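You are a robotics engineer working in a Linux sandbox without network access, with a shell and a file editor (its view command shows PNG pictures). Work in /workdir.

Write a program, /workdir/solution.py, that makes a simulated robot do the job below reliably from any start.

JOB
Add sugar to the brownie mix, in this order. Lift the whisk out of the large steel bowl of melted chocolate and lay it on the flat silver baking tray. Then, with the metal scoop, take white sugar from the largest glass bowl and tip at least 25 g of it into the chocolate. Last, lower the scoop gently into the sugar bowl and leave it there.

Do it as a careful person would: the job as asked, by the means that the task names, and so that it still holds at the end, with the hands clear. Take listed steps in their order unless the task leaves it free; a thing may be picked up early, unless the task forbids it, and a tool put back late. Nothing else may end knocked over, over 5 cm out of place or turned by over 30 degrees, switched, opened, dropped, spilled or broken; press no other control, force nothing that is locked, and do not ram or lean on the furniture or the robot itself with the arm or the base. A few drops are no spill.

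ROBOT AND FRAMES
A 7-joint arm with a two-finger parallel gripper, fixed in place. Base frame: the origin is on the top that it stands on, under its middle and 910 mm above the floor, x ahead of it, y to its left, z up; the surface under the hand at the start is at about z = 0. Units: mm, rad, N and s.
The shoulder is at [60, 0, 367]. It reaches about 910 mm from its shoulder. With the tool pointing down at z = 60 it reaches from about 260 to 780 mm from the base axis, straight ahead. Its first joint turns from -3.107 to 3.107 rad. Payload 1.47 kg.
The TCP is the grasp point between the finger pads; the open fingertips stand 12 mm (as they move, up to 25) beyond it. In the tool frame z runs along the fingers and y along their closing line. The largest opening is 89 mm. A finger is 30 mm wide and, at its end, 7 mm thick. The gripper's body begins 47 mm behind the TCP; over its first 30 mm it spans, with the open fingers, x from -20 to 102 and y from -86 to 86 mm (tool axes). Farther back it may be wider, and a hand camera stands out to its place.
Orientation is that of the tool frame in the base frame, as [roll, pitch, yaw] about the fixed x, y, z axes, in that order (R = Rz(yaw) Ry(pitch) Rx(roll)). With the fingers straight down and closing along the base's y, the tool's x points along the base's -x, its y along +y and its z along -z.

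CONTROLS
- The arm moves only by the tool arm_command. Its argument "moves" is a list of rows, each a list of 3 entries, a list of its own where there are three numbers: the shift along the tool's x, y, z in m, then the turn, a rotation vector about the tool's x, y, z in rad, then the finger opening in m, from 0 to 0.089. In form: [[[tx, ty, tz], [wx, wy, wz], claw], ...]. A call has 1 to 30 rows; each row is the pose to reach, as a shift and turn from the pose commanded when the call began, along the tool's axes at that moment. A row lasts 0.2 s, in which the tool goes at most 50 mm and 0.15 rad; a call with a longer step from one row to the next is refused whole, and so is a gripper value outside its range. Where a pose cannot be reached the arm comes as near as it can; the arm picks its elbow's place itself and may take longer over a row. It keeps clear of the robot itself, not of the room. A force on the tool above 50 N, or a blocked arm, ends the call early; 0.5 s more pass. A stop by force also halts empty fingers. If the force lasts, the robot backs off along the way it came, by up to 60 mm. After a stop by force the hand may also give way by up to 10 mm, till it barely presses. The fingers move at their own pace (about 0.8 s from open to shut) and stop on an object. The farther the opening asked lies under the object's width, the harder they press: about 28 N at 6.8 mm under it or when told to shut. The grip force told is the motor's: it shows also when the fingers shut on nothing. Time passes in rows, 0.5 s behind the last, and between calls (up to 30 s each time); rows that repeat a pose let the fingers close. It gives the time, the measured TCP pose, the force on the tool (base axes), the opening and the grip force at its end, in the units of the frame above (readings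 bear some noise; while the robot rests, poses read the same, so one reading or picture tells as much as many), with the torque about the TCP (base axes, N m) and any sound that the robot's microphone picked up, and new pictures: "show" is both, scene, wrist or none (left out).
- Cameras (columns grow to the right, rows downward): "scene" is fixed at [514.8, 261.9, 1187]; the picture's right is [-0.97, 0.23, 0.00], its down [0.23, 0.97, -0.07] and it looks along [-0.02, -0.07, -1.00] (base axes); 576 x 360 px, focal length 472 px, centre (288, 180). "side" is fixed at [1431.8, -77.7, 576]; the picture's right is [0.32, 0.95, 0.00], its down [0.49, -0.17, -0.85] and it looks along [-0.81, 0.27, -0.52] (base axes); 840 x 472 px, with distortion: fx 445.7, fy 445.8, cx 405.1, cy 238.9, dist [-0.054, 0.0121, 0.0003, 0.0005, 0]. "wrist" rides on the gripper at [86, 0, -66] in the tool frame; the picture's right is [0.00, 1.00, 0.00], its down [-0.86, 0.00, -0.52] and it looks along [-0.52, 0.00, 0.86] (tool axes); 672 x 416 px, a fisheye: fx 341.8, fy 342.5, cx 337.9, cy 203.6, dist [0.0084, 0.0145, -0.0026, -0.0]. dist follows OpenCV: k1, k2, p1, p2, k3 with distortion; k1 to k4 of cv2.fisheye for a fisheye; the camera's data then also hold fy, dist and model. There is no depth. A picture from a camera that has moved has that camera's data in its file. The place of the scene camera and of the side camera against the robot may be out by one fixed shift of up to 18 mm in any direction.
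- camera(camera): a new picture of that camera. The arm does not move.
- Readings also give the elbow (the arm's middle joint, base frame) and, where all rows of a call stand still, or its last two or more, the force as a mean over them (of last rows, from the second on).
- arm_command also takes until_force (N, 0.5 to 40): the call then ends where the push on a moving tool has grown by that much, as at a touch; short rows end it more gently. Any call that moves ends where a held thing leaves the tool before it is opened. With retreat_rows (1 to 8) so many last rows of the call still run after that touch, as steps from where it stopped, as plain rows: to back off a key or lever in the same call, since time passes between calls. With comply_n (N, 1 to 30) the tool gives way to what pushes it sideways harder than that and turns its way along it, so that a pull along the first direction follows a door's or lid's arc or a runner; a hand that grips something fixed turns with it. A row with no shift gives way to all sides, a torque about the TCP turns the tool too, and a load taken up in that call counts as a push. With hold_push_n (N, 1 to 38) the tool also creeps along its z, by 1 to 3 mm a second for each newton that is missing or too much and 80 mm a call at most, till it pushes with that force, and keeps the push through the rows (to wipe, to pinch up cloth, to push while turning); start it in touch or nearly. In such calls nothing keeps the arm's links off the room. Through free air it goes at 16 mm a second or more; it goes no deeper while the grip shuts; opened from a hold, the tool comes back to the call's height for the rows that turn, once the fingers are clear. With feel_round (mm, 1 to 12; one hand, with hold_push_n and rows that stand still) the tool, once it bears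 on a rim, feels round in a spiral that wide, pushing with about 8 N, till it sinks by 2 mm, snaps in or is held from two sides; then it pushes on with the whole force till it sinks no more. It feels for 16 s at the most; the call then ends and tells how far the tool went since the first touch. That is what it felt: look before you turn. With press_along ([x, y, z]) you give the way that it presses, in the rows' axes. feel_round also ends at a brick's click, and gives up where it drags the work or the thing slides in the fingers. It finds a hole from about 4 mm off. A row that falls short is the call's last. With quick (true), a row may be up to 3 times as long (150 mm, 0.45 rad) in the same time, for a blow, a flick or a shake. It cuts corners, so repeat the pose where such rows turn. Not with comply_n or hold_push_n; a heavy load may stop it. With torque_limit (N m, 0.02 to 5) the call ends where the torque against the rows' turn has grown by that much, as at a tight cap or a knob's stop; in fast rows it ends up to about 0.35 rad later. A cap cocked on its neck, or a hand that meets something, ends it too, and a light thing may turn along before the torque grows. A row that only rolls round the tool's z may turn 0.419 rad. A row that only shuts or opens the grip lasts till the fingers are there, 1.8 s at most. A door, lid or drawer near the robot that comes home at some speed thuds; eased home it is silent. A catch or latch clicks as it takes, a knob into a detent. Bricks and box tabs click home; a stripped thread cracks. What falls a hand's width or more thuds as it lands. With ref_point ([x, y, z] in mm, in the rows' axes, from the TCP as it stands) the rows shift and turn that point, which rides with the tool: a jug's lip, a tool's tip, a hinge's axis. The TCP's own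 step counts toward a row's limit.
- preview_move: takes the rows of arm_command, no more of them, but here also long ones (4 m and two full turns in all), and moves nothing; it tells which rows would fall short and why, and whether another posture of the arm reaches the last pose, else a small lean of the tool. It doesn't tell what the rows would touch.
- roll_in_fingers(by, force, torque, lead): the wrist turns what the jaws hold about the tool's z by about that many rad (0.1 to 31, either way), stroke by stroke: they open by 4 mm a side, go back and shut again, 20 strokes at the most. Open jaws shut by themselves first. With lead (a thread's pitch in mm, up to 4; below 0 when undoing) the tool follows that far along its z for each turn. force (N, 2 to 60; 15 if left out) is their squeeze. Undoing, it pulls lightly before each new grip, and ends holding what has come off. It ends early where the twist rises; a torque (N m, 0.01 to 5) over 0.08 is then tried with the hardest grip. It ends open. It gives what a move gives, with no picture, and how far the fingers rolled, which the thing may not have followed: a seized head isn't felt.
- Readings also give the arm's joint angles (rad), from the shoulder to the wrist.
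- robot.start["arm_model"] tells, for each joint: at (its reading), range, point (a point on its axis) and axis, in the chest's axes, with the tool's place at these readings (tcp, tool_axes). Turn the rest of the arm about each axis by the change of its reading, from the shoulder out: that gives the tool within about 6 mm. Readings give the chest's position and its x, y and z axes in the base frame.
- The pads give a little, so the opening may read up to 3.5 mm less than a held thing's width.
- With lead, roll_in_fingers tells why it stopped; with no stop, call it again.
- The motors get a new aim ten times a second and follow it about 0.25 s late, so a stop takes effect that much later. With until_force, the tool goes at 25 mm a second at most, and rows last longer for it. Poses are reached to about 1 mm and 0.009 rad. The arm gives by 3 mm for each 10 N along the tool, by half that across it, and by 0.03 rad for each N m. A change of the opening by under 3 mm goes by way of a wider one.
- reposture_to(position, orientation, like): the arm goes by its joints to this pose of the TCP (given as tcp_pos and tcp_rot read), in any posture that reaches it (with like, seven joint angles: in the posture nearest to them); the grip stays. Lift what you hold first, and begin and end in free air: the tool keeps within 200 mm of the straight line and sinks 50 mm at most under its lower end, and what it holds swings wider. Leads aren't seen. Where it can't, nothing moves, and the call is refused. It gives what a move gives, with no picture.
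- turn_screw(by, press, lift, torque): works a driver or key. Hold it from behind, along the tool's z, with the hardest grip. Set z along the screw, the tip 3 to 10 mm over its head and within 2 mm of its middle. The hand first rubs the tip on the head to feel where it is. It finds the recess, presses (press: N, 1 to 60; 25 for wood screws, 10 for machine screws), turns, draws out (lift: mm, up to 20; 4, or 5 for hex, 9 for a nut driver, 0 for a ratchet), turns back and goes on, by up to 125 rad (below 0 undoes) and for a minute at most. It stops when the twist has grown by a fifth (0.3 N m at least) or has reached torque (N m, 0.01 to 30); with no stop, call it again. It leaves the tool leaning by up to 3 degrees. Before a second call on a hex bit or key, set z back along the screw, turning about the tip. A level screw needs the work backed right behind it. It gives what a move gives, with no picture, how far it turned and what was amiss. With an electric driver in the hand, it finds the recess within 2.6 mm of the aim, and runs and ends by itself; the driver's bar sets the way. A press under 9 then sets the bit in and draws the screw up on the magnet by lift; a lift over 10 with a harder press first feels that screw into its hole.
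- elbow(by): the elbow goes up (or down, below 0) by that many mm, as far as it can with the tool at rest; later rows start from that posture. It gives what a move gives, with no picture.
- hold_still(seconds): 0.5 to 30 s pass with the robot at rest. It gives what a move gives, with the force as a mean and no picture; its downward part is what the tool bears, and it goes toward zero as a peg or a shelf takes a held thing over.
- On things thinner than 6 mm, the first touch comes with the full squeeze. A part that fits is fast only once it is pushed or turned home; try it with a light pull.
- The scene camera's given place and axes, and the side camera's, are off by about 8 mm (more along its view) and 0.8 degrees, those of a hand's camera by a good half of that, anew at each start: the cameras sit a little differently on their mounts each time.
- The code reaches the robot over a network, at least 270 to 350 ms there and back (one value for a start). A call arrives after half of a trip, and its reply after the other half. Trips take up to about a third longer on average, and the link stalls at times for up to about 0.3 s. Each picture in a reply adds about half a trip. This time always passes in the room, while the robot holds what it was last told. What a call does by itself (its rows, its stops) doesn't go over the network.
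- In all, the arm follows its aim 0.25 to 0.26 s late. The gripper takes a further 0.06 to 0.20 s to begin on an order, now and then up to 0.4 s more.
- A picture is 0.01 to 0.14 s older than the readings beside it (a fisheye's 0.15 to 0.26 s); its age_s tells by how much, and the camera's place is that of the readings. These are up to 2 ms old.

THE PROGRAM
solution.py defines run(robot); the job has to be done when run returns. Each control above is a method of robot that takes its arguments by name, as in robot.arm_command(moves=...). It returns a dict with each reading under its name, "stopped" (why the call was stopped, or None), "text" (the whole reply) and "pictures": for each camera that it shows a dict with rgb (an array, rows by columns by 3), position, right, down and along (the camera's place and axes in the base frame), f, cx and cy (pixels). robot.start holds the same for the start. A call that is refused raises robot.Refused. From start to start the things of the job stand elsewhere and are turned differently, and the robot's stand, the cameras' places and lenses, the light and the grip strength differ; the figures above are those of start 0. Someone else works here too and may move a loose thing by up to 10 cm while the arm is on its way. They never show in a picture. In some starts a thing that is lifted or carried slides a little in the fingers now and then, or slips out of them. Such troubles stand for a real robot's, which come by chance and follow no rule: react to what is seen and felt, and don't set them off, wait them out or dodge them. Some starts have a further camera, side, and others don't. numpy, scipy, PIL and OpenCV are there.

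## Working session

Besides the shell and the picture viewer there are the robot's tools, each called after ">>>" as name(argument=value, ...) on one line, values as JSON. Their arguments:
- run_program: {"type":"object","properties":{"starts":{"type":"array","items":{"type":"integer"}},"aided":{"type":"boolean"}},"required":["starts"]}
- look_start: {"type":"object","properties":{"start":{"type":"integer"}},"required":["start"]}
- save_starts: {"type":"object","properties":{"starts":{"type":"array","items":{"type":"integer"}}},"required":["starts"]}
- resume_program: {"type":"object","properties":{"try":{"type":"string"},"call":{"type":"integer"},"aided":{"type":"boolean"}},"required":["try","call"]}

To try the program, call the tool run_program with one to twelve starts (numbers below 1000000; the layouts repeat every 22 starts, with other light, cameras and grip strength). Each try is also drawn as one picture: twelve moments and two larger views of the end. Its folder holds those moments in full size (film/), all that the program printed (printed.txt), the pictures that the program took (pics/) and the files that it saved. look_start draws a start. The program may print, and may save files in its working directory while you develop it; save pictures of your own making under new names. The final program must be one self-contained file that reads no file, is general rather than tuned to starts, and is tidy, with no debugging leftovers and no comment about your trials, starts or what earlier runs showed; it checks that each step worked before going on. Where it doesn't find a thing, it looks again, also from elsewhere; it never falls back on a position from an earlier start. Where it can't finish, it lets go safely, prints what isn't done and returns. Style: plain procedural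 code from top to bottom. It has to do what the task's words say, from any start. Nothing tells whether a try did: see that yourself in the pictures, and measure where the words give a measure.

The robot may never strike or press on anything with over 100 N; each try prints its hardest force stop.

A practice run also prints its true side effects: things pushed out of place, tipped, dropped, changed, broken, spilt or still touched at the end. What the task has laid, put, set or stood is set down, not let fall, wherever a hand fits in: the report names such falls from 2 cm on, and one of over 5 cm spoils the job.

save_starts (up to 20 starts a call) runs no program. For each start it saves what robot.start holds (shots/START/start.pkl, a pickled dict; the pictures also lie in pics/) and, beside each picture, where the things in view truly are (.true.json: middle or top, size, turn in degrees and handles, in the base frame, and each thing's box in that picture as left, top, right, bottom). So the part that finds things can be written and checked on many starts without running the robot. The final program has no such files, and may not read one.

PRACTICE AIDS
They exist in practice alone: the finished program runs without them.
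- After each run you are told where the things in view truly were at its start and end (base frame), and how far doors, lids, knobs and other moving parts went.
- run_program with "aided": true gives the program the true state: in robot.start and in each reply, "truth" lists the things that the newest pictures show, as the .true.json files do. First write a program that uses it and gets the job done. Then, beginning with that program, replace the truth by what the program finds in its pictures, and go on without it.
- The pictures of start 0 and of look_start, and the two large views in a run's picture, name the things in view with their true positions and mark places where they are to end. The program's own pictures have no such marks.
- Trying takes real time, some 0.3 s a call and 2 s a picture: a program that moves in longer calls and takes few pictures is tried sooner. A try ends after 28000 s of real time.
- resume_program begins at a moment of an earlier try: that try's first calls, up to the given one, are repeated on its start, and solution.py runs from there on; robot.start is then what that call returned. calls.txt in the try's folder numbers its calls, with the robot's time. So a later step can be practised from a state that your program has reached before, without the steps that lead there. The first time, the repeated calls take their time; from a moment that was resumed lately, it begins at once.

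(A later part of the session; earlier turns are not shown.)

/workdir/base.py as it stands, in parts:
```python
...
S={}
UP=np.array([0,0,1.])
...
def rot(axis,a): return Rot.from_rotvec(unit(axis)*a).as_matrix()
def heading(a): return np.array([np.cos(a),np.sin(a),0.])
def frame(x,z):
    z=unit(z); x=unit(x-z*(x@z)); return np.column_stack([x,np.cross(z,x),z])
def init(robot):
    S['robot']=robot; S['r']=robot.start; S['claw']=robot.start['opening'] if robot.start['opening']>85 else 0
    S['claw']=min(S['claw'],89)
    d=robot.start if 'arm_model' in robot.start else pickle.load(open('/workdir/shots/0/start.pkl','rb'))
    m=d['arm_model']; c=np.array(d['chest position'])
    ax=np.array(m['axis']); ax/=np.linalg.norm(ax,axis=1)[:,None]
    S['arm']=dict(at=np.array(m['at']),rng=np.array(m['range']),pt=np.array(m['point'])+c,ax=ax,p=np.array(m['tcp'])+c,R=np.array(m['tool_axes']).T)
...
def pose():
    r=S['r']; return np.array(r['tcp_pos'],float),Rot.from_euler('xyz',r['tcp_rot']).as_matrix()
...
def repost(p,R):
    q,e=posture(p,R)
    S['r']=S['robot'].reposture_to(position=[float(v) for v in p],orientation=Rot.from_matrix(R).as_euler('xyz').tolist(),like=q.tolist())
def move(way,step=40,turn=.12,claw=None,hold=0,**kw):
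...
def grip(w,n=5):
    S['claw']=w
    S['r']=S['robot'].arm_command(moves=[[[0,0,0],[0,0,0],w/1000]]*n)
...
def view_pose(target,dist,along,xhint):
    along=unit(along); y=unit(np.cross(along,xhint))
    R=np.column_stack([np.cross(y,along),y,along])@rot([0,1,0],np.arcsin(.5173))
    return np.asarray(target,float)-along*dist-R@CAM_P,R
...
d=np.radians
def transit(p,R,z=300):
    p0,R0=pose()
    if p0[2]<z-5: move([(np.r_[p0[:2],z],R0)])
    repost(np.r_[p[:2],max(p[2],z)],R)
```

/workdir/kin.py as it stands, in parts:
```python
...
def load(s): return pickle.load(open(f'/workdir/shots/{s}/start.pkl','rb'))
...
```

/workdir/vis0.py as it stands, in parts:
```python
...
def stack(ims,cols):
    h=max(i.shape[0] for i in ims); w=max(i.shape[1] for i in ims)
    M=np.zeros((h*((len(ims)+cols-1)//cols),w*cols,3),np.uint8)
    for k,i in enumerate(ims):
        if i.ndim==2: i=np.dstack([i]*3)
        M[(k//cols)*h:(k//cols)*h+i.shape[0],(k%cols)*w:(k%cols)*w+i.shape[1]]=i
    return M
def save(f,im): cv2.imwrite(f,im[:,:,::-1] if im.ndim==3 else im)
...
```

```bash
cd /workdir; cat e2.py; echo ------; cat e4.py; echo -----; cat vis0.py; echo ----; cat mont.py
```

```text
def run(robot):
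    init(robot)
    T=robot.start['truth']
    wh=np.array(thing(T,'steel balloon whisk')['centre']); tr=np.array(thing(T,'baking sheet')['top'])
    R=frame(heading(0),-UP); p=np.array([560,30,60.])
    transit(p,R)
    for w in (89,60,45,30,20,0):
        move([(np.r_[p[:2],40],R)],claw=w,hold=4); 
        move([(np.r_[p[:2],0],R)],step=2,until_force=3); log('touch %d'%w)
        print(S['r']['text'].split('\n')[0:2])
        pic('wrist')
        move([(np.r_[p[:2],40],R)])
    a=heading(d(140))*np.cos(d(26))-UP*np.sin(d(26))
    n=frame(-UP,a)[:,0]
    z=rot(a,d(12))@n
    if z@heading(d(50))<0: z=rot(a,d(-12))@n
    lean=d(10)
    Rg=frame(a,z*np.cos(lean)+a*np.sin(lean))
    g=wh-115*a-Rg[:,2]*8
    print(posture(g,Rg),posture(g-Rg[:,2]*90,Rg))
    grip(70)
    transit(g-Rg[:,2]*90,Rg,260); log('pre')
    move([(g-Rg[:,2]*90,Rg)]); pic('wrist'); print(weigh(5))
    move([(g,Rg)],step=15); log('at'); pic('wrist')
    grip(0); log('grip'); print(weigh(2))
    W=lambda c,A: None
    p1,R1=pose(); loc_a=R1.T@a; loc_c=R1.T@(wh-p1)
    move([(g+[-25,5,130],Rg)],step=15); log('lift'); pic('wrist'); print([t for t in S['truth'] if 'whisk' in t['name']])
    print(weigh(10)); 
    tq=[]
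    for i in range(8): tq.append(still(.5)[1])
    print('torque',np.mean(tq,0),R1.T@np.mean(tq,0))
    def hand(c,ax):
        B=frame(ax,frame(-UP,ax)[:,0]); Bl=frame(loc_a,frame(np.array([0,0,1.]),loc_a)[:,0])
        Rr=B@Bl.T; return c-Rr@loc_c,Rr
    ax=heading(0)*np.cos(d(4.6))+UP*np.sin(d(4.6))
    c=tr+[-5,0,25.5]
    pe,Re=hand(c,ax); print(posture(pe,Re))
    pm,Rm=hand(c,heading(d(70)))
    move([(np.r_[680,100,260],Rm),(pe+[-40,0,170],Re),(pe+[0,0,30],Re)],step=25,turn=.1); log('above'); pic('wrist'); pic('scene');print([t for t in S['truth'] if 'whisk' in t['name']])
    move([(pe-[0,0,15],Re)],step=2,until_force=2); log('down'); print(pe, weigh(2)); pic('scene');print([t for t in S['truth'] if 'whisk' in t['name']])
    grip(50); pic('wrist');print([t for t in S['truth'] if 'whisk' in t['name']])
    p,R=pose(); move([(p-R[:,2]*120,R)],step=20); pic('wrist')
------
import time
TIP=np.array([109,0,6.])
def spose(c,psi,u,z,th):
    R=rot(UP,psi)@rot([0,1,0],d(th))
    return np.r_[c[:2],0]+heading(psi)*u+UP*z-R@TIP,R
def hand(p,R):
    return p+R@S['gp'],R@S['gR']
def get(name):
    L=[t for t in S['truth'] if name in t['name'] and 'centre' in t]
    return L[0] if L else None
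def inhand():
    t=get('scoop'); p,R=pose()
    if t is None: return
    Rs=R@S['gR'].T; ps=p-Rs@S['gp']
    print('    scoop off',Rs.T@(np.array(t['centre'])-ps)-[0,0,20.5],'tilt',t['tilt'],'vs %.0f'%np.degrees(np.arccos(Rs[2,2])),'yaw',t['yaw'],'vs %.0f'%np.degrees(np.arctan2(-Rs[1,0],-Rs[0,0])), 'bowl',(get('sugar') or {}).get('centre'))
def log(tag):
    r=S['r']; print(tag,'t=%.1f'%r['clock'],'real %.0f'%(time.time()-S['t0']),'F',r['wrist_force'],'T',r['wrist_torque'],'op',r['opening'],r['grasp_force'],r['stopped'] or '',r.get('sound',''))
def run(robot):
    init(robot); S['claw']=38; S['t0']=time.time()
    S['truth']=robot.start['truth']; su=np.array(get('sugar')['centre'],float)
    S['gR']=frame(heading(0),-UP); S['gp']=np.array([-37,0,27.5])
    for k in range(3):
        t=get('scoop'); sc=np.r_[t['centre'][:2],0]; Rs=rot(UP,d(t['yaw']-180))
        p,R=hand(sc,Rs); back=-Rs[:,0]*10
        if k==0: transit(p+UP*100+back,R,220)
        move([(p+UP*40+back,R)],claw=38); pic('wrist')
        move([(p+back,R)],step=5,until_force=5); log('down'); pic('wrist'); 
        if np.linalg.norm(np.array(get('scoop')['centre'])-t['centre'])<5: break
        move([(p+UP*80,R)])
    move([(p+back,R),(p+Rs[:,0]*6,R)],step=3,claw=24)
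    grip(0,2); log('grip'); pic('wrist'); inhand()
    move([(p+UP*150,R)],step=20); pic('wrist'); inhand()
    rho=np.arctan2(su[1],su[0]-60)
    side=-1 if S['r']['joint angles'][6]>0 else 1
    psi=rho+side*d(90)
    way=lambda L,c=su,ps=psi:[hand(*spose(c,ps,*w)) for w in L]
    repost(*way([(30,190,0)])[0])
    top=(95,150,-14)
    move(way([top]));  w0=weigh(15); print('empty',w0)
    A=[(-42,10,57),(0,9,42),(50,9,30),(68,13,26),(80,22,21),(92,36,13),(100,52,5),(104,72,0),(108,100,-8),top]
    B=[(-55,12,64),(-20,9,48),(15,8,37),(50,8,29),(72,14,24),(85,24,19),(96,37,11),(103,52,3),(107,72,-4),(112,100,-12),top]
    C=[(-42,10,57),(0,9,42),(35,9,33),(-10,30,42),(-25,9,50),(10,8,38)]+B[3:]
    for name,L,step in (('A',A,8),('B',B,8),('Bfast',B,20),('C',C,10)):
        move(way([(20,160,20),(L[0][0],130,L[0][2]),(L[0][0],55,L[0][2])]),step=25)
        k=len(L)-5
        move(way(L[:k]),step=step,turn=step*.007); log(name); pic('side')
        move(way(L[k:]),step=step,turn=step*.007); log(name); pic('wrist'); inhand()
        print(name,'full',weigh(8)-w0); pic('scene'); pic('side')
        move(way([(30,150,-10),(0,115,20),(-10,90,45),(-20,80,80)]),step=15,turn=.1,hold=3)
    move(way([(30,150,10),top]),step=25); print('after',weigh(8)-w0); pic('scene'); pic('wrist'); inhand()
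-----
import numpy as np, cv2, json
def loadpic(f):
    f=f.replace('.png','')
    d=json.load(open(f+'.json'))
    for k in ('position','right','down','along'): d[k]=np.array(d[k],float)
    d['rgb']=cv2.imread(f+'.png')[:,:,::-1].copy()
    return d
def project(c,P):
    v=(np.asarray(P,float)-c['position'])@np.column_stack([c['right'],c['down'],c['along']])
    x,y,z=v[...,0],v[...,1],v[...,2]
    k=c.get('dist',np.zeros(5))
    if c.get('model')=='fisheye':
        r=np.hypot(x,y)+1e-9; t=np.arctan2(r,z); t2=t*t
        s=t*(1+t2*(k[0]+t2*(k[1]+t2*(k[2]+t2*k[3]))))/r
        a,b=x*s,y*s
    else:
        a,b=x/z,y/z; r2=a*a+b*b; s=1+r2*(k[0]+r2*(k[1]+r2*k[4]))
        a,b=a*s+2*k[2]*a*b+k[3]*(r2+2*a*a),b*s+k[2]*(r2+2*b*b)+2*k[3]*a*b
    return np.stack([c['cx']+c['f']*a,c['cy']+c.get('fy',c['f'])*b],-1)
def plane_view(c,o,eu,ev,ur,vr,res,grid=10):
    u=np.arange(ur[0],ur[1],res); v=np.arange(vr[1],vr[0],-res)
    U,V=np.meshgrid(u,v); P=np.asarray(o,float)+U[...,None]*np.asarray(eu)+V[...,None]*np.asarray(ev)
    px=project(c,P).astype(np.float32)
    im=cv2.remap(c['rgb'],px[...,0],px[...,1],cv2.INTER_CUBIC)
    if grid:
        ov=im.copy()
        for a in range(int(np.ceil(ur[0]/grid))*grid,int(ur[1]),grid):
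            x=int(round((a-ur[0])/res)); cv2.line(ov,(x,0),(x,im.shape[0]),(255,0,0) if a%(5*grid)==0 else (0,255,0),1)
            if a%(5*grid)==0: cv2.putText(im,str(a),(x+2,12),0,.45,(255,255,0),1)
        for a in range(int(np.ceil(vr[0]/grid))*grid,int(vr[1]),grid):
            y=int(round((vr[1]-a)/res)); cv2.line(ov,(0,y),(im.shape[1],y),(255,0,0) if a%(5*grid)==0 else (0,255,0),1)
            if a%(5*grid)==0: cv2.putText(im,str(a),(2,y-2),0,.45,(255,255,0),1)
        im=cv2.addWeighted(im,.78,ov,.22,0)
    return im
def stack(ims,cols):
    h=max(i.shape[0] for i in ims); w=max(i.shape[1] for i in ims)
    M=np.zeros((h*((len(ims)+cols-1)//cols),w*cols,3),np.uint8)
    for k,i in enumerate(ims):
        if i.ndim==2: i=np.dstack([i]*3)
        M[(k//cols)*h:(k//cols)*h+i.shape[0],(k%cols)*w:(k%cols)*w+i.shape[1]]=i
    return M
def save(f,im): cv2.imwrite(f,im[:,:,::-1] if im.ndim==3 else im)
def hd(a): return np.array([np.cos(np.radians(a)),np.sin(np.radians(a)),0])
import glob,pickle
def truth(s):
    t={}
    for f in glob.glob(f'/workdir/shots/{s}/pics/*.true.json'):
        for th in json.load(open(f))['things']: t[th['name']]=th
    return t
def shot(s,cam): return pickle.load(open(f'/workdir/shots/{s}/start.pkl','rb'))['pictures'][cam]
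----
import sys
from PIL import Image, ImageDraw
out=sys.argv[1]; cols=int(sys.argv[2]); sc=float(sys.argv[3]); fs=sys.argv[4:]
ims=[Image.open(f).convert('RGB') for f in fs]
w=int(max(i.width for i in ims)*sc); h=int(max(i.height for i in ims)*sc)
M=Image.new('RGB',(w*cols,h*((len(ims)+cols-1)//cols)))
for k,i in enumerate(ims):
    j=i.resize((int(i.width*sc),int(i.height*sc)),Image.LANCZOS); ImageDraw.Draw(j).text((3,3),'/'.join(fs[k].split('/')[-3:])[:60],fill=(255,255,0))
    M.paste(j,((k%cols)*w,(k//cols)*h))
M.save(out)
```

```bash
cd /workdir; ls start0/pics shots/0 shots/0/pics runs/008_start4 runs/008_start4/pics | head -120; cat shots/0/pics/*scene.true.json | head -c 3500; echo; cat shots/0/pics/*wrist.json
```

```text
runs/008_start4:
calls.txt
film
film.png
pics
printed.txt
solution.py

runs/008_start4/pics:
000_scene.json
000_scene.png
000_side.json
000_side.png
000_wrist.json
000_wrist.png
003_wrist.json
003_wrist.png
006_wrist.json
006_wrist.png
009_wrist.json
009_wrist.png
012_wrist.json
012_wrist.png
015_wrist.json
015_wrist.png
018_wrist.json
018_wrist.png
027_side.json
027_side.png
029_wrist.json
029_wrist.png
032_scene.json
032_scene.png
033_side.json
033_side.png
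039_side.json
039_side.png
041_wrist.json
041_wrist.png
045_scene.json
045_scene.png
046_side.json
046_side.png
052_side.json
052_side.png
054_wrist.json
054_wrist.png
057_scene.json
057_scene.png
058_side.json
058_side.png
064_side.json
064_side.png
066_wrist.json
066_wrist.png
069_scene.json
069_scene.png
070_side.json
070_side.png
076_scene.json
076_scene.png
077_wrist.json
077_wrist.png

shots/0:
pics
start.pkl

shots/0/pics:
000_scene.json
000_scene.png
000_scene.true.json
000_side.json
000_side.png
000_side.true.json
000_wrist.json
000_wrist.png
000_wrist.true.json

start0/pics:
000_scene.json
000_scene.png
000_side.json
000_side.png
000_wrist.json
000_wrist.png
{"time_s": 0.0, "things": [{"name": "steel balloon whisk", "centre": [733.0, 229.0, 90.0], "size": [325.0, 70.0, 69.0], "yaw": 140.0, "tilt": 26, "foot_top_z": [-15.0, 194.0], "box": [127, 192, 255, 262]}, {"name": "baking sheet", "top": [886.0, -20.0, 4.0], "size": [355.0, 235.0], "yaw": 0.0}, {"name": "flour scoop", "centre": [381.0, -51.0, 21.0], "size": [219.0, 75.0, 41.0], "yaw": 174.0, "tilt": 0, "foot_top_z": [0.0, 41.0], "handles": [[316.0, -46.0, 25.0]], "box": [272, 67, 360, 102]}, {"name": "large glass bowl of sugar", "centre": [278.0, 157.0, 53.0], "size": [255.0, 255.0, 106.0], "yaw": 95.0, "tilt": 0, "foot_top_z": [0.0, 106.0], "box": [327, 96, 439, 207]}, {"name": "large steel mixing bowl", "centre": [682.0, 283.0, 53.0], "size": [301.0, 301.0, 106.0], "yaw": 0.0, "tilt": 0, "foot_top_z": [0.0, 106.0], "box": [155, 179, 289, 314]}, {"name": "sugar bowl", "top": [278.0, 157.0, 5.0], "size": [108.0, 108.0], "yaw": 95.0}]}
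{"position": [282.4, -56.0, 492.3], "right": [-0.0001, 1.0, 0.0], "down": [0.8558, 0.0001, 0.5173], "along": [0.5173, 0.0001, -0.8558], "f": 341.8, "cx": 337.9, "cy": 203.6, "fy": 342.5, "dist": [0.0084, 0.0145, -0.0026, -0.0], "model": "fisheye", "age_s": 0.185}
```

View /workdir/start0/pics/000_scene.png

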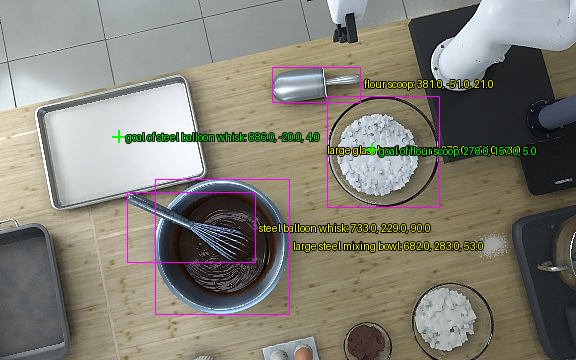

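View /workdir/start0/pics/000_side.png

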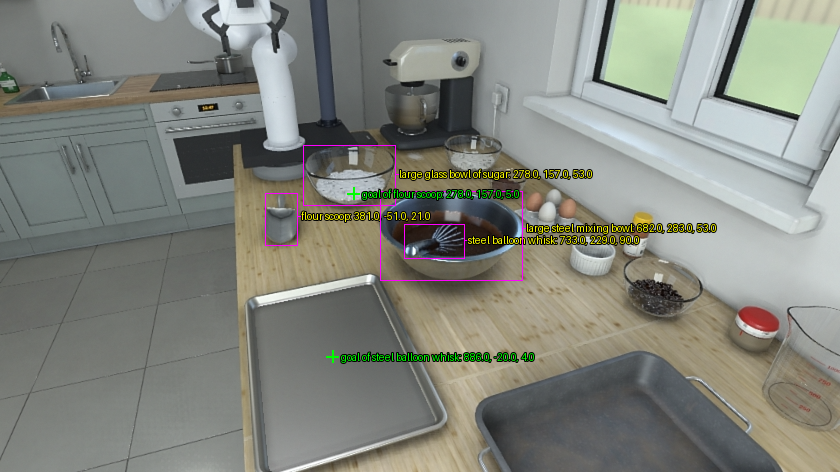

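```bash
cd /workdir; cat > e5.py <<'EOF'
import time
TIP=np.array([109,0,6.])
def spose(c,psi,u,z,th):
    R=rot(UP,psi)@rot([0,1,0],d(th))
    return np.r_[c[:2],0]+heading(psi)*u+UP*z-R@TIP,R
def hand(p,R):
    return p+R@S['gp'],R@S['gR']
def get(name): return S['T'].get(name)
NAMES={'steel balloon whisk':'whisk','baking sheet':'tray','flour scoop':'scoop','large glass bowl of sugar':'sugar','large steel mixing bowl':'steel'}
def note(truth):
    for t in truth or []:
        k=NAMES.get(t['name'])
        if k:
            t=dict(t); t['c']=np.array(t.get('centre',t.get('top')),float)
            if k in S['T'] and k not in S.get('held','') and np.linalg.norm(t['c']-S['T'][k]['c'])>4: print('   MOVED',k,S['T'][k]['c'],t['c'],S['T'][k]['yaw'],t['yaw'],t.get('tilt'),'tcp',pose()[0])
            S['T'][k]=t
def snap(tag,cam='wrist'):
    r=S['robot'].camera(camera=cam); note(r.get('truth')); c=r['pictures'][cam]
    S['data'].append(dict(tag=tag,cam=cam,pic=c,T=dict(S['T']),seen=[t['name'] for t in r.get('truth')],pose=pose(),opening=S['r']['opening']))
def log(tag):
    r=S['r']; print(tag,'t=%.1f'%r['clock'],'real %.0f'%(time.time()-S['t0']),np.array(r['tcp_pos']),'F',r['wrist_force'],'op',r['opening'],r['grasp_force'],r['stopped'] or '',r.get('sound',''))
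def look_down(c,h):
    rho=np.arctan2(c[1],c[0]-60); far=max(0,np.hypot(c[0]-60,c[1])-740)
    v=-UP*h+heading(rho)*far
    p,R=view_pose(np.r_[c[:2],0],np.linalg.norm(v),v,heading(rho)); transit(p,R,260)
def run(robot):
    init(robot); S['t0']=time.time(); S['T']={}; S['data']=[]; note(robot.start['truth'])
    for cam in ('scene','wrist'): S['data'].append(dict(tag='start',cam=cam,pic=robot.start['pictures'][cam],T=dict(S['T']),pose=pose(),opening=89))
    try: flow(robot)
    finally: pickle.dump(S['data'],open('data.pkl','wb'))
def flow(robot):
    look_down(get('tray')['c'],480); snap('tray')
    look_down(get('steel')['c'],460); snap('steel'); log('looked')
    for k in range(3):
        w=get('whisk'); wh=w['c']; yaw=d(w['yaw'])
        a=heading(yaw)*np.cos(d(25))-UP*np.sin(d(25))
        n=frame(-UP,a)[:,0]; z=rot(a,d(12))@n
        if z@heading(yaw-d(90))<0: z=rot(a,d(-12))@n
        lean=d(10); Rg=frame(a,z*np.cos(lean)+a*np.sin(lean)); g=wh-115*a-Rg[:,2]*8
        transit(g-Rg[:,2]*90,Rg,260); move([(g-Rg[:,2]*90,Rg)],claw=89); snap('wpre')
        if np.linalg.norm(get('whisk')['c']-wh)>5: continue
        move([(g,Rg)],step=5,until_force=5); log('at'); snap('wat')
        if np.linalg.norm(get('whisk')['c']-wh)<5: break
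        move([(g-Rg[:,2]*90,Rg)])
    S['held']='whisk'
    grip(0,2); log('grip')
    p1,R1=pose(); loc_a=R1.T@a; loc_c=R1.T@(wh-p1)
    def inh():
        p,R=pose(); print('    whisk in hand',R.T@(get('whisk')['c']-p)-loc_c,S['r']['opening'])
    move([(g+[-25,5,130],Rg)],step=20); log('lift'); snap('wlift'); inh()
    def whand(c,ax):
        B=frame(ax,frame(-UP,ax)[:,0]); Bl=frame(loc_a,frame(np.array([0,0,1.]),loc_a)[:,0])
        Rr=B@Bl.T; return c-Rr@loc_c,Rr
    tr=get('tray')['c']
    ax=heading(d(26))*np.cos(d(4.6))+UP*np.sin(d(4.6))
    pe,Re=whand(tr+[0,0,25.5],ax); pm,Rm=whand(tr,heading(d(80)))
    move([((g+pe)/2*[.92,1,0]+[0,0,240],Rm),(pe+[-20,0,150],Re)],step=30,turn=.12); log('above'); snap('wtray'); snap('wtray','scene'); inh()
    pe,Re=whand(get('tray')['c']+[0,0,25.5],ax)
    move([(pe+[0,0,25],Re)],step=25); snap('wlow'); inh()
    move([(pe-[0,0,15],Re)],step=3,until_force=2); log('down')
    grip(55,2)
    p,R=pose(); move([(p-R[:,2]*60,R)],step=20); S['claw']=89; move([(p-R[:,2]*150,R)]); 
    look_down(get('tray')['c'],480); snap('wlaid'); print(get('whisk')); S['held']=''
    look_down(np.array([440,0]),560); snap('survey'); snap('survey','scene')
    look_down(get('sugar')['c'],460); snap('sugar'); log('sugar')
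    S['gR']=frame(heading(0),-UP); S['gp']=np.array([-37,0,27.5])
    for k in range(3):
        t=get('scoop'); sc=np.r_[t['c'][:2],0]; Rs=rot(UP,d(t['yaw']-180))
        p,R=hand(sc,Rs); back=-Rs[:,0]*12
        transit(p+UP*220+Rs[:,0]*62,R,220); snap('stop')
        move([(p+UP*110+back,R),(p+UP*50+back,R)],claw=38); snap('spre')
        if np.linalg.norm(get('scoop')['c']-t['c'])>5: continue
        move([(p+back,R)],step=5,until_force=5); log('down'); snap('sat')
        if np.linalg.norm(get('scoop')['c']-t['c'])<5: break
    S['held']='scoop'
    move([(p+back,R),(p+Rs[:,0]*6,R)],step=3,claw=24)
    grip(0,2); log('grip')
    def inhand():
        t=get('scoop'); p,R=pose()
        Rs=R@S['gR'].T; ps=p-Rs@S['gp']
        print('    scoop off',Rs.T@(t['c']-ps)-[0,0,20.5],'tilt',t['tilt'],'yaw',t['yaw'],'vs %.0f'%np.degrees(np.arctan2(-Rs[1,0],-Rs[0,0])),S['r']['opening'])
    move([(p+UP*160,R)],step=25); snap('slift'); inhand()
    su=get('sugar')['c']; st=get('steel')['c']
    rho=np.arctan2(su[1],su[0]-60); side=-1 if S['r']['joint angles'][6]>0 else 1
    psi=rho+side*d(90)
    repost(*hand(*spose(su,psi,110,190,0))); snap('hsugar'); inhand(); log('hs')
    move([hand(*spose(su,psi,110,140,0))]); snap('hsugar2'); snap('hsugar2','scene'); inhand()
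    r2=np.arctan2(st[1],st[0]-60)
    move([hand(*spose(st-heading(r2)*45,r2+side*d(80),40,160,0))],step=30); snap('hsteel'); inhand(); log('hsteel')
EOF
cat base.py e5.py > solution.py
```

```text
(no output)
```

>>> run_program(starts=[1,2,3,5], aided=true)

```text
start 1: the program ran to its end; ended at 73 s after 46 calls; force stops 0; side effects: scoop is still touched; picture: runs/009_start1/film.png
truly, at the start (base frame, mm): steel balloon whisk middle [650.0, 279.0, 90.0], turned 140.0 degrees; baking sheet top [804.0, 30.0, 4.0], turned 0.0 degrees; flour scoop middle [471.0, -27.0, 21.0], turned 37.0 degrees; large glass bowl of sugar middle [271.0, 246.0, 53.0], turned -89.0 degrees; large steel mixing bowl middle [599.0, 333.0, 53.0], turned 0.0 degrees; sugar bowl top [271.0, 246.0, 5.0], turned -89.0 degrees
truly, at the end (base frame, mm): steel balloon whisk middle [804.0, 29.0, 29.0], turned 25.0 degrees; baking sheet top [804.0, 30.0, 4.0], turned 0.0 degrees; flour scoop middle [517.0, 361.0, 171.0], turned 133.0 degrees; large glass bowl of sugar middle [271.0, 246.0, 53.0], turned -89.0 degrees; large steel mixing bowl middle [599.0, 333.0, 53.0], turned 0.0 degrees; sugar bowl top [271.0, 246.0, 5.0], turned -89.0 degrees; egg middle [560.0, 631.0, 39.0], turned -1.0 degrees; egg middle [620.0, 631.0, 39.0], turned 1.0 degrees; small glass bowl of cocoa middle [329.0, 635.0, 28.0], turned 0.0 degrees; white egg tray middle [590.0, 660.0, 11.0], turned 0.0 degrees; egg middle [560.0, 690.0, 39.0], turned 0.0 degrees; egg middle [620.0, 691.0, 39.0], turned -1.0 degrees; ramekin middle [719.0, 625.0, 23.0], turned 0.0 degrees; lid middle [719.0, 745.0, 95.0], turned 8.0 degrees; spice jar middle [719.0, 745.0, 50.0], turned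 8.0 degrees; glass bowl of flour middle [134.0, 620.0, 43.0], turned 0.0 degrees
truly, parts that move: right bench cupboard door turns from 0 (shut) to 108 (open) degrees: 0 at the start, 0 to 0 on the way, 0 at the end; left bench cupboard door turns from 0 (shut) to 108 (open) degrees: 0 at the start, 0 to 0 on the way, 0 at the end; top left bench unit drawer slides from 0 (shut) to 475 (open) mm: 0 at the start, 0 to 0 on the way, 0 at the end
looked t=5.7 real 10 [564.7 312.6 358.8] F [0.0, -0.4, -0.1] op 88.6 0.0  
at t=15.9 real 23 [726.5 212.4 145.6] F [-0.1, 0.4, -0.1] op 88.6 0.0  
grip t=18.5 real 38 [726.4 212.3 145.5] F [0.2, -0.5, 0.9] op 25.1 21.1  
lift t=20.8 real 83 [703.2 217.4 275.8] F [0.2, -0.3, -1.6] op 25.1 21.9  
    whisk in hand [ 0.12  0.9  -0.27] 25.1
above t=25.7 real 99 [681.1 -19.6 177.6] F [-0.1, 0.9, -1.0] op 25.1 21.4  
    whisk in hand [ 0.35 -0.83  0.27] 25.1
    whisk in hand [-0.19 -0.79  1.47] 25.1
down t=32.0 real 116 [700.  -21.3  32. ] F [0.3, 0.3, -0.9] op 25.1 22.0 stopped in row 9: the force on the tool changed by as much as was asked; the commanded pose now lies on the row's line, as far along as the tool got 
{'name': 'steel balloon whisk', 'centre': [804.0, 29.0, 29.0], 'size': [325.0, 70.0, 69.0], 'yaw': 25.0, 'tilt': 23, 'foot_top_z': [-29.0, 86.0], 'c': array([804.,  29.,  29.])}
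sugar t=46.5 real 141 [245.6 216.4 358.3] F [-0.4, -0.6, 0.1] op 88.7 0.2  
down t=56.8 real 154 [510.1   3.4  26.1] F [0.0, -0.5, -0.8] op 38.4 0.1  
grip t=61.0 real 161 [495.7  -8.9  27.3] F [0.2, -0.6, 0.9] op 18.4 22.2  
    scoop off [-0.12  2.39  0.27] tilt 4 yaw 38.0 vs 37 18.4
    scoop off [-0.02  2.83 -0.26] tilt 4 yaw 141.0 vs 139 18.4
hs t=66.8 real 175 [244.1 268.9 211.4] F [-0.7, -0.1, -1.2] op 18.4 21.5  
    scoop off [-0.03  2.77 -0.42] tilt 4 yaw 141.0 vs 139 18.4
    scoop off [ 0.68  2.38 -0.6 ] tilt 4 yaw 133.0 vs 132 18.4
hsteel t=72.6 real 189 [490.2 387.6 178.6] F [-1.0, 0.8, -0.7] op 18.4 22.0

start 2: the program ran to its end; ended at 75 s after 46 calls; force stops 0; side effects: scoop is still touched; picture: runs/009_start2/film.png
truly, at the start (base frame, mm): steel balloon whisk middle [643.0, 279.0, 90.0], turned 140.0 degrees; baking sheet top [797.0, 30.0, 4.0], turned 0.0 degrees; flour scoop middle [432.0, -20.0, 21.0], turned 5.0 degrees; large glass bowl of sugar middle [297.0, 230.0, 53.0], turned 0.0 degrees; large steel mixing bowl middle [592.0, 333.0, 53.0], turned 0.0 degrees; sugar bowl top [297.0, 230.0, 5.0], turned 0.0 degrees
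truly, at the end (base frame, mm): steel balloon whisk middle [796.0, 29.0, 29.0], turned 26.0 degrees; baking sheet top [797.0, 30.0, 4.0], turned 0.0 degrees; flour scoop middle [509.0, 363.0, 173.0], turned 134.0 degrees; large glass bowl of sugar middle [297.0, 230.0, 53.0], turned 0.0 degrees; large steel mixing bowl middle [592.0, 333.0, 53.0], turned 0.0 degrees; sugar bowl top [297.0, 230.0, 5.0], turned 0.0 degrees; egg middle [560.0, 631.0, 39.0], turned -1.0 degrees; egg middle [620.0, 631.0, 39.0], turned 1.0 degrees; small glass bowl of cocoa middle [322.0, 635.0, 28.0], turned 0.0 degrees; white egg tray middle [590.0, 660.0, 11.0], turned 0.0 degrees; egg middle [560.0, 690.0, 39.0], turned 0.0 degrees; egg middle [620.0, 691.0, 39.0], turned -1.0 degrees; ramekin middle [712.0, 625.0, 23.0], turned 0.0 degrees; lid middle [712.0, 745.0, 95.0], turned 8.0 degrees; spice jar middle [712.0, 745.0, 50.0], turned 8.0 degrees; glass bowl of flour middle [127.0, 620.0, 43.0], turned 0.0 degrees
truly, parts that move: left bench cupboard door turns from 0 (shut) to 108 (open) degrees: 0 at the start, 0 to 0 on the way, 0 at the end; top left bench unit drawer slides from 0 (shut) to 475 (open) mm: 0 at the start, 0 to 0 on the way, 0 at the end
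looked t=5.6 real 10 [557.5 313.  359.1] F [-0.7, 0.3, 0.8] op 88.7 0.0  
at t=16.1 real 21 [721.1 212.  145.9] F [0.0, -0.2, 0.9] op 88.7 0.0  
grip t=18.9 real 37 [720.8 212.1 145.9] F [0.5, 0.3, 0.1] op 25.2 27.8  
lift t=21.2 real 86 [696.4 218.8 275.5] F [0.5, 0.8, -0.6] op 25.2 28.2  
    whisk in hand [0.03 0.08 0.7 ] 25.2
above t=26.2 real 103 [674.2 -21.4 177. ] F [-0.5, 0.5, -0.1] op 25.2 27.7  
    whisk in hand [-0.16  0.42  0.2 ] 25.2
    whisk in hand [-0.94 -0.3   1.21] 25.2
down t=32.7 real 122 [691.5 -22.3  32.1] F [0.5, 0.0, 0.1] op 25.2 28.6 stopped in row 9: the force on the tool changed by as much as was asked; the commanded pose now lies on the row's line, as far along as the tool got 
{'name': 'steel balloon whisk', 'centre': [796.0, 29.0, 29.0], 'size': [325.0, 70.0, 69.0], 'yaw': 26.0, 'tilt': 23, 'foot_top_z': [-29.0, 86.0], 'c': array([796.,  29.,  29.])}
sugar t=47.3 real 149 [268.8 203.4 358.3] F [-0.5, 0.3, 0.0] op 88.8 0.1  
down t=58.3 real 165 [479.6 -14.8  27.4] F [0.8, 0.4, -0.1] op 38.0 0.2  
grip t=62.8 real 174 [462.4 -18.2  28.1] F [0.8, -0.1, 0.9] op 18.6 28.3  
    scoop off [-0.04  2.71 -0.39] tilt 2 yaw 6.0 vs 5 18.6
    scoop off [ 0.73  3.93 -0.51] tilt 2 yaw 135.0 vs 134 18.1
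hs t=68.2 real 187 [271.  255.4 211.7] F [0.5, 0.1, -0.1] op 18.1 27.5  
    scoop off [ 0.14  2.9  -1.14] tilt 2 yaw 135.0 vs 134 18.1
    scoop off [ 0.56  3.2  -0.35] tilt 2 yaw 134.0 vs 133 18.1
hsteel t=73.8 real 201 [482.2 388.5 180.2] F [0.9, 0.2, -0.5] op 18.1 28.1

start 3: the program ran to its end; ended at 73 s after 46 calls; force stops 0; side effects: scoop is still touched; picture: runs/009_start3/film.png
truly, at the start (base frame, mm): steel balloon whisk middle [702.0, 279.0, 90.0], turned 140.0 degrees; baking sheet top [855.0, 30.0, 4.0], turned 0.0 degrees; flour scoop middle [396.0, 7.0, 21.0], turned 159.0 degrees; large glass bowl of sugar middle [355.0, 230.0, 53.0], turned 0.0 degrees; large steel mixing bowl middle [651.0, 333.0, 53.0], turned 0.0 degrees; sugar bowl top [355.0, 230.0, 5.0], turned 0.0 degrees
truly, at the end (base frame, mm): steel balloon whisk middle [856.0, 31.0, 29.0], turned 25.0 degrees; baking sheet top [855.0, 30.0, 4.0], turned 0.0 degrees; flour scoop middle [571.0, 364.0, 174.0], turned 130.0 degrees; large glass bowl of sugar middle [355.0, 230.0, 53.0], turned 0.0 degrees; large steel mixing bowl middle [651.0, 333.0, 53.0], turned 0.0 degrees; sugar bowl top [355.0, 230.0, 5.0], turned 0.0 degrees; egg middle [610.0, 631.0, 39.0], turned -1.0 degrees; egg middle [670.0, 631.0, 39.0], turned 1.0 degrees; small glass bowl of cocoa middle [380.0, 635.0, 28.0], turned 0.0 degrees; white egg tray middle [640.0, 660.0, 11.0], turned 0.0 degrees; egg middle [610.0, 690.0, 39.0], turned 0.0 degrees; egg middle [670.0, 691.0, 39.0], turned -1.0 degrees; ramekin middle [770.0, 625.0, 23.0], turned 0.0 degrees; lid middle [770.0, 745.0, 95.0], turned 8.0 degrees; spice jar middle [770.0, 745.0, 50.0], turned 8.0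 degrees
truly, parts that move: right bench cupboard door turns from 0 (shut) to 108 (open) degrees: 0 at the start, 0 to 0 on the way, 0 at the end; top left bench unit drawer slides from 0 (shut) to 475 (open) mm: 0 at the start, 0 to 0 on the way, 0 at the end; second left bench unit drawer slides from 0 (shut) to 475 (open) mm: 0 at the start, 0 to 0 on the way, 0 at the end; kitchen scale tare button slides from 0 (shut) to 2 (open) mm: -0 at the start, -0 to -0 on the way, -0 at the end
looked t=6.4 real 11 [617.7 312.2 358.3] F [-0.4, -0.1, -0.3] op 89.0 0.0  
at t=18.7 real 24 [778.6 210.5 145.3] F [-0.4, -0.2, -0.1] op 89.0 0.0  
grip t=21.2 real 40 [778.6 210.7 145.5] F [-1.0, 0.5, 1.0] op 25.3 21.6  
lift t=23.6 real 94 [754.3 217.  275.6] F [0.3, -0.2, -1.8] op 25.3 21.5  
    whisk in hand [ 0.65 -0.89  0.82] 25.3
above t=28.7 real 116 [728.7 -19.8 176.3] F [-0.6, -0.4, -1.2] op 25.3 21.4  
    whisk in hand [ 0.79 -2.1   1.54] 25.3
    whisk in hand [-0.81 -3.28  2.17] 25.3
down t=34.8 real 132 [750.1 -19.6  32.1] F [0.1, 0.1, -0.3] op 25.3 21.7 stopped in row 9: the force on the tool changed by as much as was asked; the commanded pose now lies on the row's line, as far along as the tool got 
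{'name': 'steel balloon whisk', 'centre': [856.0, 31.0, 29.0], 'size': [325.0, 70.0, 69.0], 'yaw': 25.0, 'tilt': 23, 'foot_top_z': [-29.0, 86.0], 'c': array([856.,  31.,  29.])}
sugar t=48.5 real 158 [323.3 206.5 358.2] F [-0.3, 0.2, -1.2] op 88.8 0.0  
down t=56.9 real 172 [350.6  23.   27.7] F [0.5, -0.4, 0.8] op 38.4 0.0  
grip t=61.4 real 181 [366.9  18.4  27.3] F [-0.8, -0.9, -0.6] op 18.3 21.5  
    scoop off [ 1.07  2.45 -0.15] tilt 4 yaw 160.0 vs 159 18.3
    scoop off [-0.06  2.55 -0.11] tilt 3 yaw 129.0 vs 128 18.3
hs t=66.8 real 193 [332.2 258.5 211.1] F [0.0, 0.3, -0.1] op 18.3 21.9  
    scoop off [ 0.32  2.91 -0.13] tilt 4 yaw 129.0 vs 128 18.3
    scoop off [0.09 2.9  0.  ] tilt 4 yaw 130.0 vs 129 18.3
hsteel t=72.0 real 205 [546.4 391.  181. ] F [0.3, 0.4, 0.0] op 18.3 21.9

start 5: the program ran to its end; ended at 77 s after 46 calls; force stops 0; side effects: scoop is still touched; picture: runs/009_start5/film.png
truly, at the start (base frame, mm): steel balloon whisk middle [696.0, 230.0, 90.0], turned 140.0 degrees; baking sheet top [850.0, -19.0, 4.0], turned 0.0 degrees; flour scoop middle [400.0, -2.0, 21.0], turned -1.0 degrees; large glass bowl of sugar middle [284.0, 262.0, 53.0], turned 65.0 degrees; large steel mixing bowl middle [645.0, 284.0, 53.0], turned 0.0 degrees; sugar bowl top [284.0, 262.0, 5.0], turned 65.0 degrees
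truly, at the end (base frame, mm): steel balloon whisk middle [850.0, -18.0, 29.0], turned 26.0 degrees; baking sheet top [850.0, -19.0, 4.0], turned 0.0 degrees; flour scoop middle [622.0, 200.0, 169.0], turned -74.0 degrees; large glass bowl of sugar middle [284.0, 262.0, 53.0], turned 65.0 degrees; large steel mixing bowl middle [645.0, 284.0, 53.0], turned 0.0 degrees; baking tray middle [850.0, -19.0, 9.0], turned 0.0 degrees
truly, parts that move: right bench cupboard door turns from 0 (shut) to 108 (open) degrees: 0 at the start, 0 to 0 on the way, 0 at the end; left bench cupboard door turns from 0 (shut) to 108 (open) degrees: 0 at the start, 0 to 0 on the way, 0 at the end; top left bench unit drawer slides from 0 (shut) to 475 (open) mm: 0 at the start, 0 to 0 on the way, 0 at the end
looked t=6.5 real 9 [610.3 265.8 358.6] F [-0.5, 0.3, -0.3] op 88.5 0.2  
at t=18.6 real 23 [772.4 162.5 144.6] F [0.6, 0.8, 0.2] op 88.5 0.0  
grip t=21.1 real 38 [772.4 162.6 144.7] F [-1.1, -0.5, 0.0] op 25.5 27.7  
lift t=23.4 real 70 [748.2 168.4 278. ] F [0.0, 0.3, -0.6] op 25.5 27.9  
    whisk in hand [-0.11 -0.43  0.57] 25.5
above t=28.4 real 81 [725.1 -68.6 176.8] F [0.5, -0.7, -1.3] op 25.5 28.0  
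    whisk in hand [ 0.45 -0.84  3.46] 25.5
    whisk in hand [-0.73 -1.1   5.42] 25.5
down t=34.4 real 96 [745.7 -67.9  32.3] F [-0.4, 0.6, -0.6] op 25.5 27.6 stopped in row 9: the force on the tool changed by as much as was asked; the commanded pose now lies on the row's line, as far along as the tool got 
{'name': 'steel balloon whisk', 'centre': [850.0, -18.0, 29.0], 'size': [325.0, 70.0, 69.0], 'yaw': 26.0, 'tilt': 23, 'foot_top_z': [-29.0, 86.0], 'c': array([850., -18.,  29.])}
sugar t=48.4 real 121 [258.2 232.  358.6] F [-0.6, 0.4, 0.4] op 88.7 0.0  
down t=59.9 real 138 [450.6  -3.7  28.6] F [0.4, -0.6, 0.7] op 38.5 0.0  
grip t=64.5 real 145 [430.8  -2.   27.3] F [0.4, 0.4, 0.4] op 18.0 27.4  
    scoop off [0.18 2.58 0.82] tilt 1 yaw 0.0 vs -1 18.0
    scoop off [-0.16  2.95  0.87] tilt 4 yaw -40.0 vs -40 18.0
hs t=70.1 real 159 [311.  239.4 211.1] F [0.0, -0.3, -1.9] op 18.0 28.7  
    scoop off [0.2  2.49 0.4 ] tilt 4 yaw -40.0 vs -41 18.0
    scoop off [ 1.25  2.91 -5.97] tilt 13 yaw -74.0 vs -74 17.1
hsteel t=76.0 real 172 [635.3 164.  181.9] F [1.0, 0.3, -0.9] op 17.1 28.0
```

```bash
cd /workdir; mkdir -p data; for s in 1 2 3 5; do cp runs/009_start$s/data.pkl data/d$s.pkl; done
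cat > showd.py <<'EOF'
import sys,pickle,numpy as np,cv2
from vis0 import *
out,cols,sc=sys.argv[1],int(sys.argv[2]),float(sys.argv[3]); starts=sys.argv[4].split(','); tags=sys.argv[5].split(',') if len(sys.argv)>5 else None
ims=[]
for s in starts:
    for e in pickle.load(open(f'data/d{s}.pkl','rb')):
        t=e['tag']+('' if e['cam']=='wrist' else '_'+e['cam'])
        if tags and t not in tags: continue
        im=cv2.resize(e['pic']['rgb'],None,fx=sc,fy=sc,interpolation=cv2.INTER_AREA if sc<1 else cv2.INTER_CUBIC); cv2.putText(im,f'{s} {t}',(3,14),0,.5,(255,0,0),1); ims.append(im)
save(out,stack(ims,cols))
EOF
python3 showd.py /tmp/a.png 4 .7 5
```

```text
(no output)
```

View /tmp/a.png

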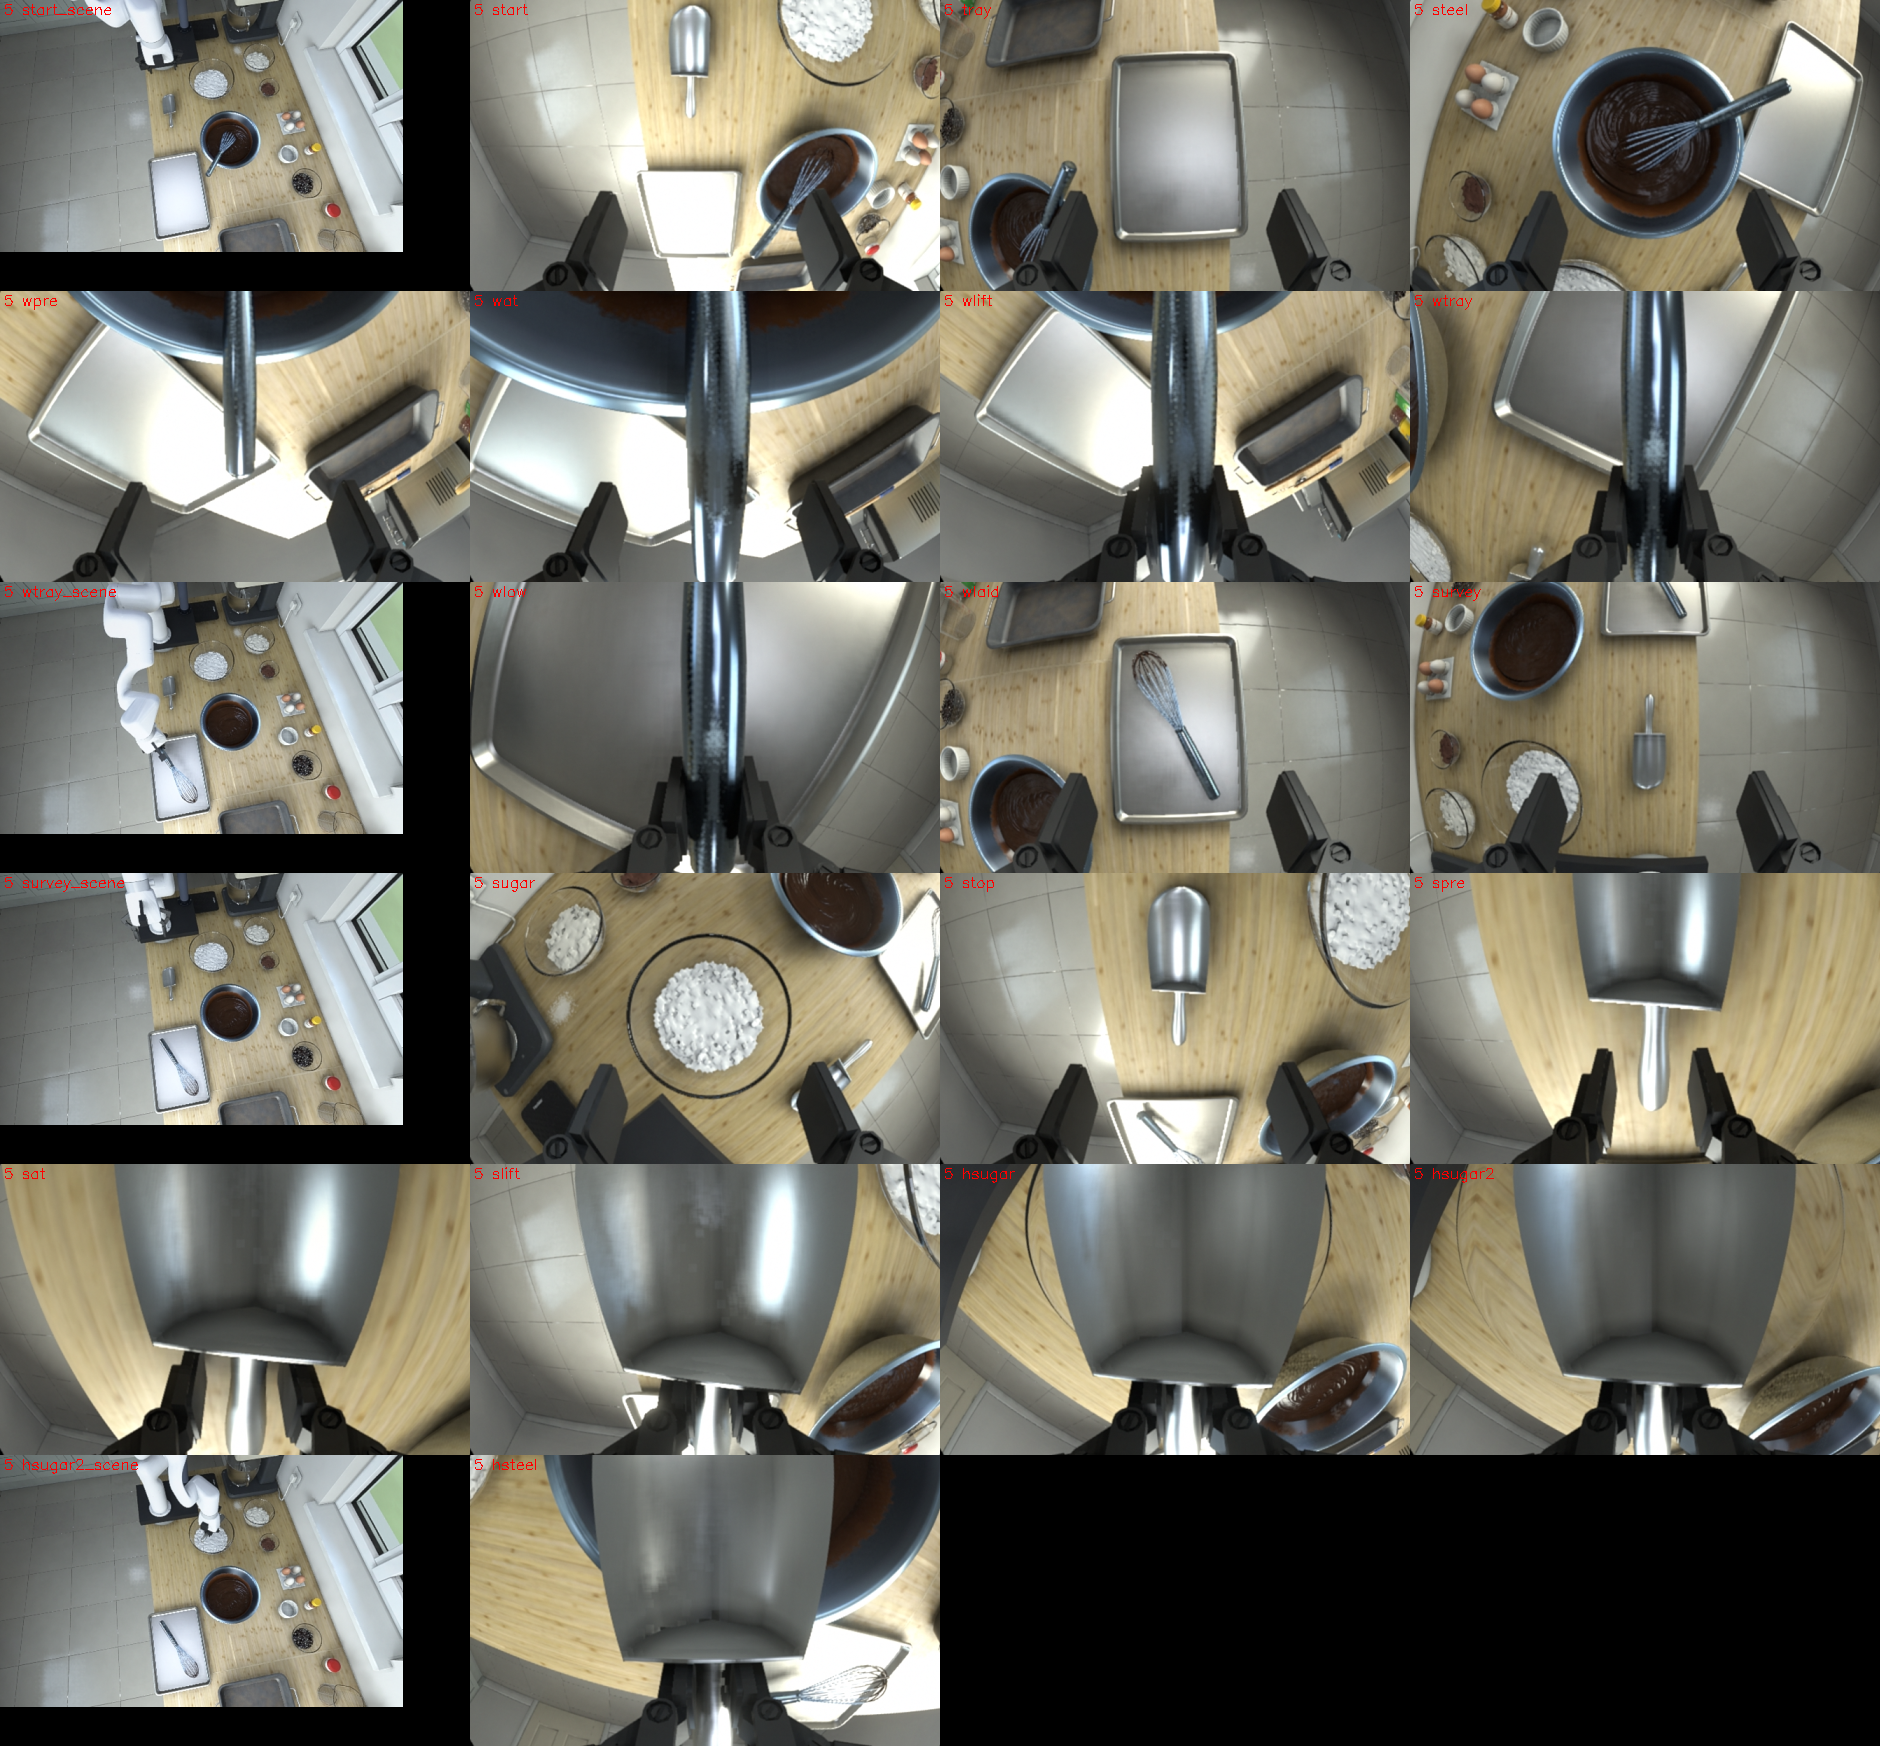

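```bash
cd /workdir; python3 - <<'EOF'
s=open('e5.py').read()
s=s.replace("""    move([hand(*spose(su,psi,110,140,0))]); snap('hsugar2'); snap('hsugar2','scene'); inhand()
""","""    move([hand(*spose(su+heading(rho)*190,psi,170,200,0))]); snap('mid'); snap('mid','scene'); inhand()
""")
s=s.replace("; snap('survey','scene')","").replace(" snap('wlow');","")
open('e5.py','w').write(s)
EOF
cat base.py e5.py > solution.py
```

```text
(no output)
```

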